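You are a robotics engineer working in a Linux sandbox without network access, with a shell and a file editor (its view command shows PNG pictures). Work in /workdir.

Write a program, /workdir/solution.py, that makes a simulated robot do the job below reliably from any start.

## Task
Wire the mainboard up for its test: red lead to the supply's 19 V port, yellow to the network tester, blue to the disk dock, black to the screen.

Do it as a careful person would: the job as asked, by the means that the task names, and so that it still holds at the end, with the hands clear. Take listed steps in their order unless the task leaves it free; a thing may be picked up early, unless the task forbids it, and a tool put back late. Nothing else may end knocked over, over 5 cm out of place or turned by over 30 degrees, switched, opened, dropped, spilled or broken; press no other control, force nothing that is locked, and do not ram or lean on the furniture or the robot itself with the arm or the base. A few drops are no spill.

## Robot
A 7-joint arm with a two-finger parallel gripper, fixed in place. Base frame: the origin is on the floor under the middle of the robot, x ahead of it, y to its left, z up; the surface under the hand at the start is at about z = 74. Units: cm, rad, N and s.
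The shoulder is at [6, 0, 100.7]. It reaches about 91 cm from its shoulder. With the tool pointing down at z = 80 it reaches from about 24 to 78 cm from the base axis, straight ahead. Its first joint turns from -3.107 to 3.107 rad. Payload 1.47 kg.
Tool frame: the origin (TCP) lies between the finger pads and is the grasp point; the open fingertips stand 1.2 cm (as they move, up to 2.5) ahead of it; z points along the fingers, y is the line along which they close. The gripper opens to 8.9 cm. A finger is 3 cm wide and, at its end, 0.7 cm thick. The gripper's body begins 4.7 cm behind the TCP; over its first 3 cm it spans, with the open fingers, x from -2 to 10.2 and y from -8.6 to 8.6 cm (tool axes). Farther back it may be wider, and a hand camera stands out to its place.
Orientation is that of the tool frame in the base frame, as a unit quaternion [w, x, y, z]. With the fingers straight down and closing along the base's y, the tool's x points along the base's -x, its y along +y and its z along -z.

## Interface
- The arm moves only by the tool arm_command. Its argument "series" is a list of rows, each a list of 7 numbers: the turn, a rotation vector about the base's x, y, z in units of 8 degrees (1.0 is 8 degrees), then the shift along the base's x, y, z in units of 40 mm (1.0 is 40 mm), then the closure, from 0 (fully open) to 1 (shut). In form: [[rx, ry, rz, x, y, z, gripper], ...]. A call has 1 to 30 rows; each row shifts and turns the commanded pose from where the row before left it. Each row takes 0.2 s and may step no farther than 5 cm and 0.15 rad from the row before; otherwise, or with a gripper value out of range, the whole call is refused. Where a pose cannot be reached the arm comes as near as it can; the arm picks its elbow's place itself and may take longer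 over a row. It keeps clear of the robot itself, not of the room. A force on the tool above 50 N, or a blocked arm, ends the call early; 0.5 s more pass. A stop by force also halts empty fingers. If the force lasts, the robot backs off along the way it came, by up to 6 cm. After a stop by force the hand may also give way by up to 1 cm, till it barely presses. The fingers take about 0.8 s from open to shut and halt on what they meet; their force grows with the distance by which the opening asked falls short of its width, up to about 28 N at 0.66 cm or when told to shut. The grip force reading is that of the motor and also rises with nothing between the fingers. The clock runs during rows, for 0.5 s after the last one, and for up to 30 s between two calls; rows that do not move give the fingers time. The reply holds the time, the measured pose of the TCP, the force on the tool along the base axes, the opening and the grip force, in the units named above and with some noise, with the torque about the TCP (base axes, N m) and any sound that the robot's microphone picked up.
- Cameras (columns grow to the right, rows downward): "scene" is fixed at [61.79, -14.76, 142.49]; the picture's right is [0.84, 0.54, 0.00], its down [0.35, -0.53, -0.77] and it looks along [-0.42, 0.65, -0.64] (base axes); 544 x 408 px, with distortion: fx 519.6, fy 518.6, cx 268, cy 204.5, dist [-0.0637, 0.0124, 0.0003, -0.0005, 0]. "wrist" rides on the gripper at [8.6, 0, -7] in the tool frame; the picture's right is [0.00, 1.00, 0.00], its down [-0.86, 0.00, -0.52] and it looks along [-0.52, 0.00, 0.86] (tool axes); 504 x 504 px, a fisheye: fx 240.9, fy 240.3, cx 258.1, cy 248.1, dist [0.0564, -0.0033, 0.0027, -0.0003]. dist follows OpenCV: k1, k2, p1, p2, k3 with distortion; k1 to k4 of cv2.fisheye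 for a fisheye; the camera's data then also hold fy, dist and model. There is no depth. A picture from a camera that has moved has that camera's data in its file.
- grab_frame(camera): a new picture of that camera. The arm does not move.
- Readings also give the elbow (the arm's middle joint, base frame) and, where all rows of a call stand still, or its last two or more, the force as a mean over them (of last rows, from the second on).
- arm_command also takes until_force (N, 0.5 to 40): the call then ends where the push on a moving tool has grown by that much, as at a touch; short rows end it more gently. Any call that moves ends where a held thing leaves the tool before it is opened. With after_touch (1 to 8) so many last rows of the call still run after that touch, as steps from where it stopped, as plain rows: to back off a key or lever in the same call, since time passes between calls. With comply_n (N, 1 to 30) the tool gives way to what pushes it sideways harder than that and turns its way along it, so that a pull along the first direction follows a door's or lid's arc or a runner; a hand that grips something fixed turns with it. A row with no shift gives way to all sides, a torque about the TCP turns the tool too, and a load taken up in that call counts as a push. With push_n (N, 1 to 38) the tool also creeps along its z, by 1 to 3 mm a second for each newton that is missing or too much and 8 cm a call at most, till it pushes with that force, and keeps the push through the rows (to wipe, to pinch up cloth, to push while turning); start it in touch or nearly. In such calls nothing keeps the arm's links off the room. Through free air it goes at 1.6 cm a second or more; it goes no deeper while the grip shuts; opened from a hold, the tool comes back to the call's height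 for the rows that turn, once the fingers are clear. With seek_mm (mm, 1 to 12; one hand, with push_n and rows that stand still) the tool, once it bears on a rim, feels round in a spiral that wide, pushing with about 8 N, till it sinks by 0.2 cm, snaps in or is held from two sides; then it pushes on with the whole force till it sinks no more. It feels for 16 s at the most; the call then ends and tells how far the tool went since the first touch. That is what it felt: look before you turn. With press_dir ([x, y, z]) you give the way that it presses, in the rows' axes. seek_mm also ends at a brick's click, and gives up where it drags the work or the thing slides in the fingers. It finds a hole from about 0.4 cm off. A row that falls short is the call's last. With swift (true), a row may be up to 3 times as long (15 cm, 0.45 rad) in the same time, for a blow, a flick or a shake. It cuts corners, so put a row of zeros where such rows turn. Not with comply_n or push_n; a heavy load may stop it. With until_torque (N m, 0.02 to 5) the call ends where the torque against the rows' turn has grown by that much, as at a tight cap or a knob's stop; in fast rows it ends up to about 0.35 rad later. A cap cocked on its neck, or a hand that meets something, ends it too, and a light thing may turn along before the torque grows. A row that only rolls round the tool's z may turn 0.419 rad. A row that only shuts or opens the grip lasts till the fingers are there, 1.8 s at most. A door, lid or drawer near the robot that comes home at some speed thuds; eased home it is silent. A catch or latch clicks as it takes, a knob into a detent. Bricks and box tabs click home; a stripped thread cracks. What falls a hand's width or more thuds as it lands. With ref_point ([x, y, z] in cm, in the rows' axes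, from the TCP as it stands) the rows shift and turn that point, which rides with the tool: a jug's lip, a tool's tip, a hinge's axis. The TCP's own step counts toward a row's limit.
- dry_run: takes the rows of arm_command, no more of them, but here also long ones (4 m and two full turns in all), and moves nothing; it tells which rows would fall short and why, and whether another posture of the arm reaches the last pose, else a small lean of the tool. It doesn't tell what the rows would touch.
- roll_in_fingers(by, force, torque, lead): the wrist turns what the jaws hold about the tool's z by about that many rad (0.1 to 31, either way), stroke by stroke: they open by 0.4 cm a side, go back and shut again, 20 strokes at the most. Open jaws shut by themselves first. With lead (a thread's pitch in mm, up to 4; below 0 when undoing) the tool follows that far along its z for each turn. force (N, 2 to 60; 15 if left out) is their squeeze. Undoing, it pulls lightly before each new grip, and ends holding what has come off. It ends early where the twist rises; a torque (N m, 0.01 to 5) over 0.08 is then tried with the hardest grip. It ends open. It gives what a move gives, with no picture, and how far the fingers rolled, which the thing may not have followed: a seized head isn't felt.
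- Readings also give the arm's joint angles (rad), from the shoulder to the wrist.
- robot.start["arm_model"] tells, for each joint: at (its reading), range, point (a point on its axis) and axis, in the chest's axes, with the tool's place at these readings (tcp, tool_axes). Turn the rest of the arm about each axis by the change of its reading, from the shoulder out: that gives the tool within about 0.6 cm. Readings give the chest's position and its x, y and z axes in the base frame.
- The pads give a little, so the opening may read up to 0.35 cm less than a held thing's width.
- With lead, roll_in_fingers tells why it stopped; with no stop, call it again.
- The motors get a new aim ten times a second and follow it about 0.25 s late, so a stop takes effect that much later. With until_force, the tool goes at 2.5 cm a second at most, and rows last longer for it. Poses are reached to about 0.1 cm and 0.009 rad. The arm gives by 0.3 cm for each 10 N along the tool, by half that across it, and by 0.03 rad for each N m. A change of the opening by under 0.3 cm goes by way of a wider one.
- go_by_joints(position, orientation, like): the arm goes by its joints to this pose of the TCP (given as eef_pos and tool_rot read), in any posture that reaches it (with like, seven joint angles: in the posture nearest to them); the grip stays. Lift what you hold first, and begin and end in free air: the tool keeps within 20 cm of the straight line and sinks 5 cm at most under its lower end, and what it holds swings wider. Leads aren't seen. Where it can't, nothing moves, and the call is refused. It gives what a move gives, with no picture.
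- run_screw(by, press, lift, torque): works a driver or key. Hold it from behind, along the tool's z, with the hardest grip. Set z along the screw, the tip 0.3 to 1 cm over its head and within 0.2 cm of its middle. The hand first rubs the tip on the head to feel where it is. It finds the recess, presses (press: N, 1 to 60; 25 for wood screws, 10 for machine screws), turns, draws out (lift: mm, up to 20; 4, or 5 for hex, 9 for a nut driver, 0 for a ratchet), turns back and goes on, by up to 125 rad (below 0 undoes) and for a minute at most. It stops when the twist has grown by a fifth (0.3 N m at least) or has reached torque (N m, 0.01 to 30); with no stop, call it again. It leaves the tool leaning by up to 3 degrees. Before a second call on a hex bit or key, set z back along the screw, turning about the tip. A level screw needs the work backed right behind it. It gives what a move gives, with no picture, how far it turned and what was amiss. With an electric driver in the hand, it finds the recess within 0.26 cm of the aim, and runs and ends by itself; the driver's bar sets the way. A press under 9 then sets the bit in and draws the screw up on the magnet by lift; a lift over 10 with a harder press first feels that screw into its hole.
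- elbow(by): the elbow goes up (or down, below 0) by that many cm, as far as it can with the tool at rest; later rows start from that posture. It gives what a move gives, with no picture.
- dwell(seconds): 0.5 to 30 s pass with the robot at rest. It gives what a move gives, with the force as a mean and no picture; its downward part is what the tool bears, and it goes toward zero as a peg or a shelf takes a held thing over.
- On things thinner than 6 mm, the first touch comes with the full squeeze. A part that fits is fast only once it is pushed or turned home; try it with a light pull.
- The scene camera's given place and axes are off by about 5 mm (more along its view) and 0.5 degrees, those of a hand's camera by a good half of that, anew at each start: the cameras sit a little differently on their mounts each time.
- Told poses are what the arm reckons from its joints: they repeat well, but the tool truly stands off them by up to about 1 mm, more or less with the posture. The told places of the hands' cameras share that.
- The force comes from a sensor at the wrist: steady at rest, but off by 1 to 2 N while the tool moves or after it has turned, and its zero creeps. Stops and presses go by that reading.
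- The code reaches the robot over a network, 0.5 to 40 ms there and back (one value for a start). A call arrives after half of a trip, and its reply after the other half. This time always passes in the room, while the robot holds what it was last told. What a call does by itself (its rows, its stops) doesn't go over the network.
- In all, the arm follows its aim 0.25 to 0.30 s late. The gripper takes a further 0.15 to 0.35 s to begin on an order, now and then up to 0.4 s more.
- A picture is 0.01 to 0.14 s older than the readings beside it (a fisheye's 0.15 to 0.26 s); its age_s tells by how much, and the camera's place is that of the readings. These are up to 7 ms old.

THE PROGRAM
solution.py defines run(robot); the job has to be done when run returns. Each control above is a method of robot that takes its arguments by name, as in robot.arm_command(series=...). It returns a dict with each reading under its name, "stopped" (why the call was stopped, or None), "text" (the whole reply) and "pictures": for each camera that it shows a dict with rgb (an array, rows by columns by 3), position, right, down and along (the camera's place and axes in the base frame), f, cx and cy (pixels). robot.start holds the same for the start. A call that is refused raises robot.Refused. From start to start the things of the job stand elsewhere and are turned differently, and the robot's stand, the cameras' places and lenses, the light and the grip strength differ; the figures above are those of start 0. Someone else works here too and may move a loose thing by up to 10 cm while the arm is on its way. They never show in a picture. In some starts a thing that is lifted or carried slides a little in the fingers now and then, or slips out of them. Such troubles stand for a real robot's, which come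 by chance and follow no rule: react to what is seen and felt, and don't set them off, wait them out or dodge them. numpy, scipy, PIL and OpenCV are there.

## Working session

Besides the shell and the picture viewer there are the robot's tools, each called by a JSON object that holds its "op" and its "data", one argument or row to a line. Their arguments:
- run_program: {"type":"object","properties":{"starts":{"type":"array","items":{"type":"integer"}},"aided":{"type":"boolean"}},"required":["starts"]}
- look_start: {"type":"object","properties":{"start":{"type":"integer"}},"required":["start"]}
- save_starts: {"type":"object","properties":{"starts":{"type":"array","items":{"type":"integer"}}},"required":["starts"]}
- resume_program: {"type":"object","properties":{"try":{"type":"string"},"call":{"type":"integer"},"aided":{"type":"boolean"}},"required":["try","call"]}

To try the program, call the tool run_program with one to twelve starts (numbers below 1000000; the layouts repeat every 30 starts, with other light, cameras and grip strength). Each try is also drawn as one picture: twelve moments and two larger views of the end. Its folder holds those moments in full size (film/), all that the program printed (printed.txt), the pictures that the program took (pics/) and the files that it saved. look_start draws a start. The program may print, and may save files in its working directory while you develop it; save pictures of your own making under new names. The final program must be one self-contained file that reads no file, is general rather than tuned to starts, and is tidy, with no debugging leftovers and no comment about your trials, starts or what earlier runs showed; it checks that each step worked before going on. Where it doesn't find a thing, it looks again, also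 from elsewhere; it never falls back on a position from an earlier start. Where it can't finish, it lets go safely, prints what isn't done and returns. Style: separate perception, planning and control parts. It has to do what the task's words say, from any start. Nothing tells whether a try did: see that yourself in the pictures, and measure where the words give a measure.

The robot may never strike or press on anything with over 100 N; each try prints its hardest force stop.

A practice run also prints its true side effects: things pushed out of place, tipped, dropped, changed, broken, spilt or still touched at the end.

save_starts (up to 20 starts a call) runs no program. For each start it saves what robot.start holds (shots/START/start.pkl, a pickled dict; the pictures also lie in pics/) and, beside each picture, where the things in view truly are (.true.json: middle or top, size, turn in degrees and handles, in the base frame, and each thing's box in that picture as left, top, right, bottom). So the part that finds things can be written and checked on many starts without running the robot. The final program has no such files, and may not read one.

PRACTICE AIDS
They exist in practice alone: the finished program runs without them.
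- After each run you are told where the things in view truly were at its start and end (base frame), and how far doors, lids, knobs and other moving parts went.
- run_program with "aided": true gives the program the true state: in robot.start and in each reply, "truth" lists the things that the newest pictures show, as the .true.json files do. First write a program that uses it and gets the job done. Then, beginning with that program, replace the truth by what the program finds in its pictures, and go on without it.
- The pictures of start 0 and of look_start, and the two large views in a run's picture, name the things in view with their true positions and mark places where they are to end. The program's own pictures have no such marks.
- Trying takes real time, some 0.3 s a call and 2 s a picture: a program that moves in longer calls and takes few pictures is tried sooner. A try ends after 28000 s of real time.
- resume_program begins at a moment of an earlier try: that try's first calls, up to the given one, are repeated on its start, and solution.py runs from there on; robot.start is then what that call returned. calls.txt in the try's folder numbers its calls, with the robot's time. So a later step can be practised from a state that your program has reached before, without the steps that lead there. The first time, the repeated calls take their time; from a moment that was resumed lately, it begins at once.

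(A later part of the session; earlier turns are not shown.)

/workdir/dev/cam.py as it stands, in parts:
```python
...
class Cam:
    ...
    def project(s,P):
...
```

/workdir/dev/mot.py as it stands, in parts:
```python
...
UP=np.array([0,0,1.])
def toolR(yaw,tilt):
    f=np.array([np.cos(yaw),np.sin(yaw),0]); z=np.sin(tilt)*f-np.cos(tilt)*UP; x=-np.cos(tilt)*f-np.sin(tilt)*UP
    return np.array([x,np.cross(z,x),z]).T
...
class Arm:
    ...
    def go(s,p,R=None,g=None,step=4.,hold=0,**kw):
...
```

View /workdir/v/a.png

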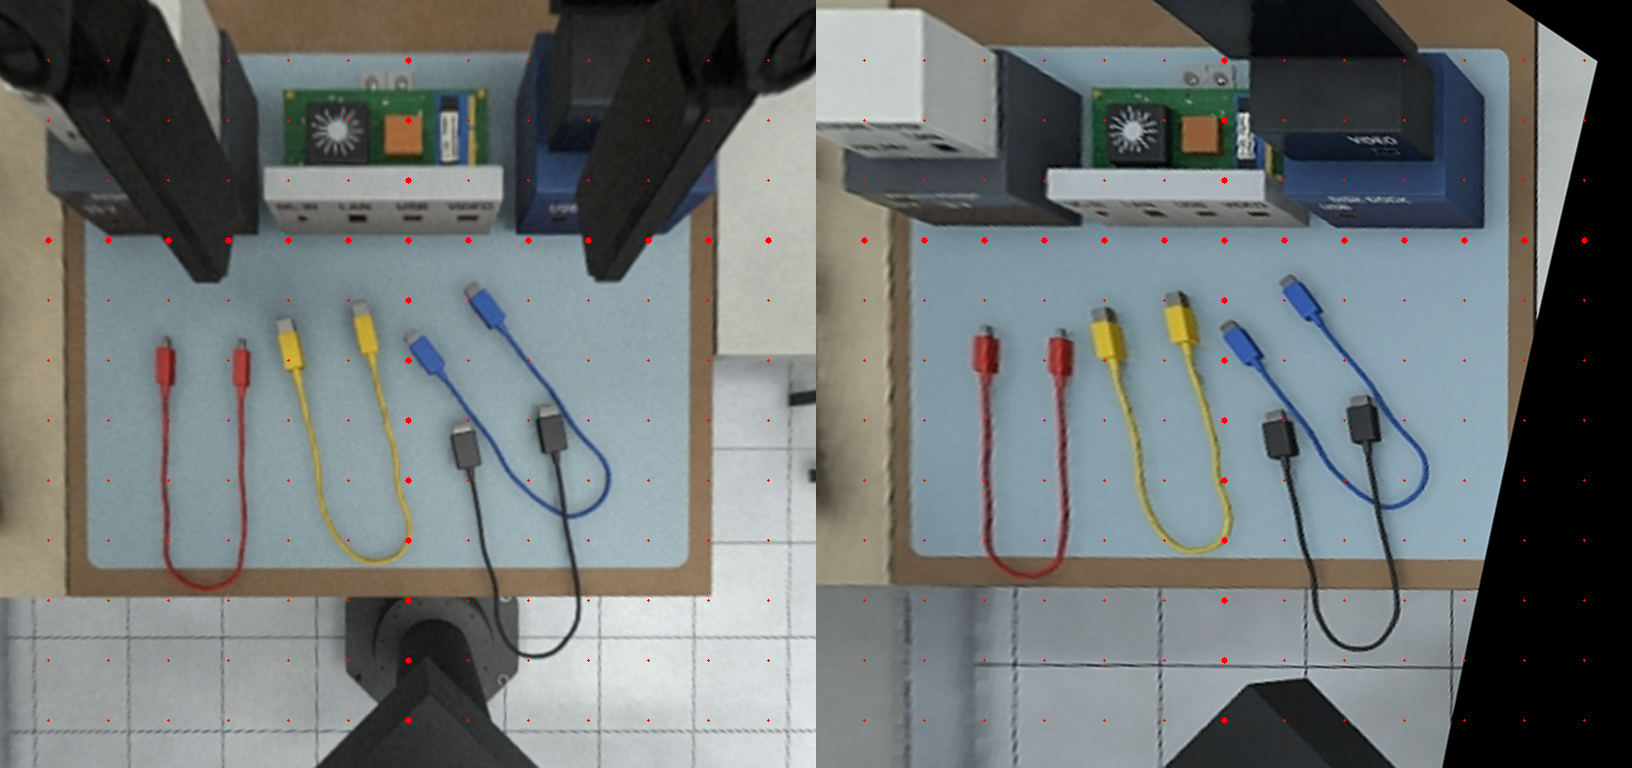

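```bash
cd /workdir; cat > dev/mat.py <<'E'
MAT=(43.,50.)
def find_mat(cams):
    cell=.5; n=280; o=np.array([-30.,-40.,74.])
    j,i=np.meshgrid(np.arange(n),np.arange(n))
    P=o+np.stack([j*cell,i*cell,0*i],-1)
    G=np.zeros((n,n,2),np.float32)
    for c in cams:
        im=cv2.GaussianBlur(c.rgb.astype(np.float32),(0,0),.8)+12
        b=np.log(im[...,2]/im[...,0])
        uv=c.project(P).astype(np.float32)
        top=cv2.remap(b,uv[...,0],uv[...,1],cv2.INTER_LINEAR,borderValue=np.nan)
        top[((P-c.pos)@c.R[:,2])<0.3*np.linalg.norm(P-c.pos,axis=-1)]=np.nan
        top=cv2.GaussianBlur(top,(5,5),1.)
        g=np.nan_to_num(np.stack(np.gradient(top)[::-1],-1))
        G+=g/np.maximum(1,np.linalg.norm(g,axis=-1,keepdims=True)/.15)/.15
    F=np.fft.rfft2(G,axes=(0,1))
    t=np.linspace(-1,1,80); one=np.ones_like(t)
    pts=np.concatenate([np.c_[-one,t],np.c_[one,t],np.c_[t,one],np.c_[t,-one]])*np.array(MAT)/2
    nrm=np.repeat([[1,0],[-1,0],[0,-1],[0,1]],len(t),0)
    best=[]
    for yaw in np.radians(np.arange(-45,135,1.)):
        Q=np.array([[np.cos(yaw),np.sin(yaw)],[-np.sin(yaw),np.cos(yaw)]])
        K=np.zeros((n,n,2),np.float32); p=np.round(pts@Q/cell).astype(int)
        np.add.at(K,(p[:,1]%n,p[:,0]%n),nrm@Q/len(pts))
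        S=np.fft.irfft2((F*np.conj(np.fft.rfft2(K,axes=(0,1)))).sum(-1))
        k=np.unravel_index(S.argmax(),S.shape)
        best.append((S[k]/len(cams),P[k],yaw))
    s,p,yaw=max(best,key=lambda b:b[0])
    if np.cos(yaw)*p[0]+np.sin(yaw)*p[1]<0: yaw+=np.pi
    return s,p,yaw
E
cat > dev/t.py <<'E'
import sys,time; sys.path.insert(0,'dev')
from cam import *
exec(open('dev/mat.py').read())
for s in range(20):
    d=pickle.load(open(f'shots/{s}/start.pkl','rb'))
    cs=[Cam(p) for p in d['pictures'].values()]
    t=time.time(); r=find_mat(cs); t=time.time()-t
    f=np.array([np.cos(r[2]),np.sin(r[2]),0]); l=np.array([-f[1],f[0],0])
    print(s,round(t,2),[(round(float(a),2),b[:2].tolist(),round(np.degrees(c))) for a,b,c in (r,find_mat(cs[:1]),find_mat(cs[1:]))])
    th=json.load(open(f'shots/{s}/pics/000_scene.true.json'))['things']
    print('   ',' '.join('%s(%.0f,%.0f,%.0f)'%(x['name'][:3],(x['centre']-r[1])@f-6.3,(x['centre']-r[1])@l,x['yaw']+90-np.degrees(r[2])) for x in th if 'plug' in x['name']))
E
python3 dev/t.py
```

```text
0 0.42 [(0.58, [37.0, 46.5], 45), (0.65, [37.5, 47.0], 45), (0.59, [36.5, 46.5], 45)]
    red(-11,19,-1) red(-12,12,-1) yel(-10,8,12) yel(-9,2,12) blu(-11,-3,37) blu(-7,-8,37) bla(-18,-6,12) bla(-17,-13,10)
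1 0.41 [(0.71, [43.0, 47.0], 45), (0.74, [43.0, 47.5], 45), (0.69, [43.0, 47.0], 45)]
    red(-11,20,-13) red(-12,14,-13) yel(-5,7,16) yel(-3,1,16) blu(-6,-9,4) blu(-5,-15,4) bla(-14,-14,5) bla(-13,-20,6)
2 0.42 [(0.53, [36.5, 39.5], 45), (0.49, [36.0, 40.0], 45), (0.72, [36.0, 39.0], 45)]
    red(-13,20,-6) red(-14,14,-5) yel(-5,9,-5) yel(-6,2,-5) blu(-11,-5,18) blu(-11,-10,25) bla(-8,-17,-11) bla(-8,-23,-11)
3 0.44 [(0.66, [40.0, 36.5], 45), (0.77, [40.0, 37.0], 45), (0.62, [40.0, 36.0], 45)]
    red(-4,20,-2) red(-4,14,-2) yel(-7,8,-16) yel(-9,2,-16) blu(-8,-4,-4) blu(-8,-11,-4) bla(-13,-17,18) bla(-11,-22,18)
4 0.41 [(0.68, [36.5, 39.5], 45), (0.84, [36.5, 39.5], 45), (0.52, [36.5, 39.5], 44)]
    red(-6,15,29) red(-3,9,29) yel(-13,7,-1) yel(-13,0,-3) blu(-6,-1,5) blu(-5,-7,5) bla(-5,-14,6) bla(-4,-20,6)
5 0.43 [(0.66, [36.5, 39.0], 45), (0.61, [36.5, 39.0], 45), (0.7, [36.5, 39.0], 45)]
    red(-14,19,-2) red(-14,13,-4) yel(-3,9,-28) yel(-6,4,-28) blu(-8,-2,-13) blu(-10,-8,-13) bla(-4,-15,14) bla(-3,-21,14)
6 0.41 [(0.58, [40.0, 43.0], 45), (0.62, [40.0, 43.5], 45), (0.56, [40.0, 43.0], 45)]
    red(-15,13,-8) red(-15,7,-8) yel(-8,8,7) yel(-7,2,7) blu(-8,-4,12) blu(-7,-10,12) bla(-12,-14,15) bla(-10,-20,15)
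7 0.4 [(0.67, [47.0, 44.0], 45), (0.69, [46.5, 44.0], 45), (0.67, [47.0, 43.5], 45)]
    red(-11,21,-9) red(-12,15,-9) yel(-11,8,-10) yel(-12,2,-10) blu(-4,-2,5) blu(-4,-8,5) bla(-12,-17,-30) bla(-15,-22,-30)
8 0.38 [(0.65, [39.5, 51.0], 45), (0.74, [39.0, 51.0], 45), (0.69, [40.0, 50.5], 45)]
    red(-4,19,-34) red(-8,14,-34) yel(-8,8,-24) yel(-11,2,-24) blu(-3,1,-25) blu(-6,-5,-25) bla(-17,-8,-21) bla(-19,-13,-21)
9 0.38 [(0.67, [46.5, 43.0], 45), (0.75, [46.5, 43.0], 45), (0.59, [47.0, 43.0], 45)]
    red(-6,18,-10) red(-4,15,4) yel(-4,8,-33) yel(-8,3,-31) blu(-9,-3,0) blu(-9,-9,0) bla(-7,-14,7) bla(-6,-21,7)
10 0.38 [(0.65, [47.0, 43.0], 45), (0.75, [47.0, 43.0], 45), (0.65, [46.5, 43.0], 45)]
    red(-17,13,14) red(-16,7,14) yel(-4,12,-4) yel(-4,6,-4) blu(-14,-0,15) blu(-12,-6,15) bla(-12,-17,-17) bla(-14,-23,-17)
11 0.37 [(0.62, [36.5, 39.0], 45), (0.63, [37.0, 38.5], 45), (0.73, [36.5, 39.5], 45)]
    red(-2,11,-19) red(-4,5,-19) yel(-11,9,-5) yel(-11,2,-5) blu(-3,-2,-6) blu(-4,-8,-6) bla(-9,-13,11) bla(-8,-19,11)
12 0.37 [(0.64, [43.0, 39.0], 45), (0.66, [43.5, 39.0], 45), (0.68, [43.0, 39.0], 45)]
    red(-4,18,-3) red(-4,12,-3) yel(-6,8,22) yel(-3,2,22) blu(-6,-10,23) blu(-4,-15,23) bla(-15,-13,13) bla(-14,-19,13)
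13 0.38 [(0.68, [29.5, 47.0], 45), (0.7, [30.0, 47.5], 45), (0.71, [29.0, 46.5], 45)]
    red(-12,21,7) red(-11,15,7) yel(-4,7,1) yel(-4,0,1) blu(-13,6,-16) blu(-15,-0,-16) bla(-8,-15,21) bla(-6,-21,21)
14 0.37 [(0.66, [36.0, 47.0], 45), (0.77, [36.0, 47.5], 45), (0.63, [36.0, 46.5], 45)]
    red(-13,20,12) red(-12,14,12) yel(-7,7,-4) yel(-8,1,-4) blu(-11,-7,15) blu(-9,-13,15) bla(-5,-17,6) bla(-4,-23,6)
15 0.37 [(0.48, [43.5, 46.5], 46), (0.66, [44.0, 46.5], 46), (0.43, [43.0, 47.0], 45)]
    red(-13,20,-21) red(-15,15,-21) yel(-7,10,18) yel(-5,4,18) blu(-10,-3,3) blu(-9,-10,3) bla(-15,-14,-17) bla(-16,-20,-17)
16 0.38 [(0.72, [47.0, 36.0], 45), (0.8, [47.0, 35.5], 45), (0.67, [46.5, 36.0], 45)]
    red(-9,23,0) red(-9,16,0) yel(-8,9,0) yel(-8,3,0) blu(-11,-6,-9) blu(-12,-12,-9) bla(-4,-15,-19) bla(-5,-21,-19)
17 0.38 [(0.59, [43.5, 40.0], 45), (0.64, [44.0, 40.5], 44), (0.67, [43.5, 39.5], 45)]
    red(-4,23,-13) red(-5,17,-13) yel(-6,12,1) yel(-6,6,1) blu(-7,-2,22) blu(-5,-8,22) bla(-16,-12,-4) bla(-17,-18,-4)
18 0.38 [(0.66, [43.5, 32.0], 45), (0.73, [43.5, 32.0], 45), (0.59, [43.5, 32.0], 45)]
    red(-9,20,20) red(-7,14,20) yel(-5,9,6) yel(-4,3,6) blu(-7,-5,9) blu(-6,-11,10) bla(-3,-16,-32) bla(-6,-21,-36)
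19 0.38 [(0.56, [32.5, 50.5], 46), (0.65, [32.5, 50.5], 46), (0.54, [33.0, 50.0], 45)]
    red(-3,16,-9) red(-4,10,-9) yel(-12,9,26) yel(-9,3,26) blu(-6,-2,7) blu(-5,-8,7) bla(-7,-14,-12) bla(-8,-20,-12)
```

```bash
cd /workdir; cat dev/cam.py dev/mot.py dev/mat.py > solution.py; cat >> solution.py <<'E'
def run(robot):
    a=Arm(robot)
    s,c,yaw=find_mat([Cam(p) for p in robot.start['pictures'].values()])
    f=np.array([np.cos(yaw),np.sin(yaw),0]); l=np.array([-f[1],f[0],0]); c=c+6.3*f
    out=[]
    def shot():
        r=robot.grab_frame(camera='wrist'); r['arm']=a.last; r['frame']=(c,yaw); out.append(r); print(a.last['joint angles'],a.last['elbow'])
    a.go(c-10*f+24*UP,toolR(yaw,0),hold=2,g=1); shot()
    for s in (18,12,4,-4,-12,-18):
        a.go(c-7*f+s*l+15*UP,toolR(yaw,.45),hold=2); shot()
    for s in (-20,-14,-5,0,5,14,20):
        a.go(c-4*f+s*l+11*UP,toolR(yaw,.55),hold=2); shot()
    pickle.dump(out,open('out.pkl','wb'))
E
```

```text
(no output)
```

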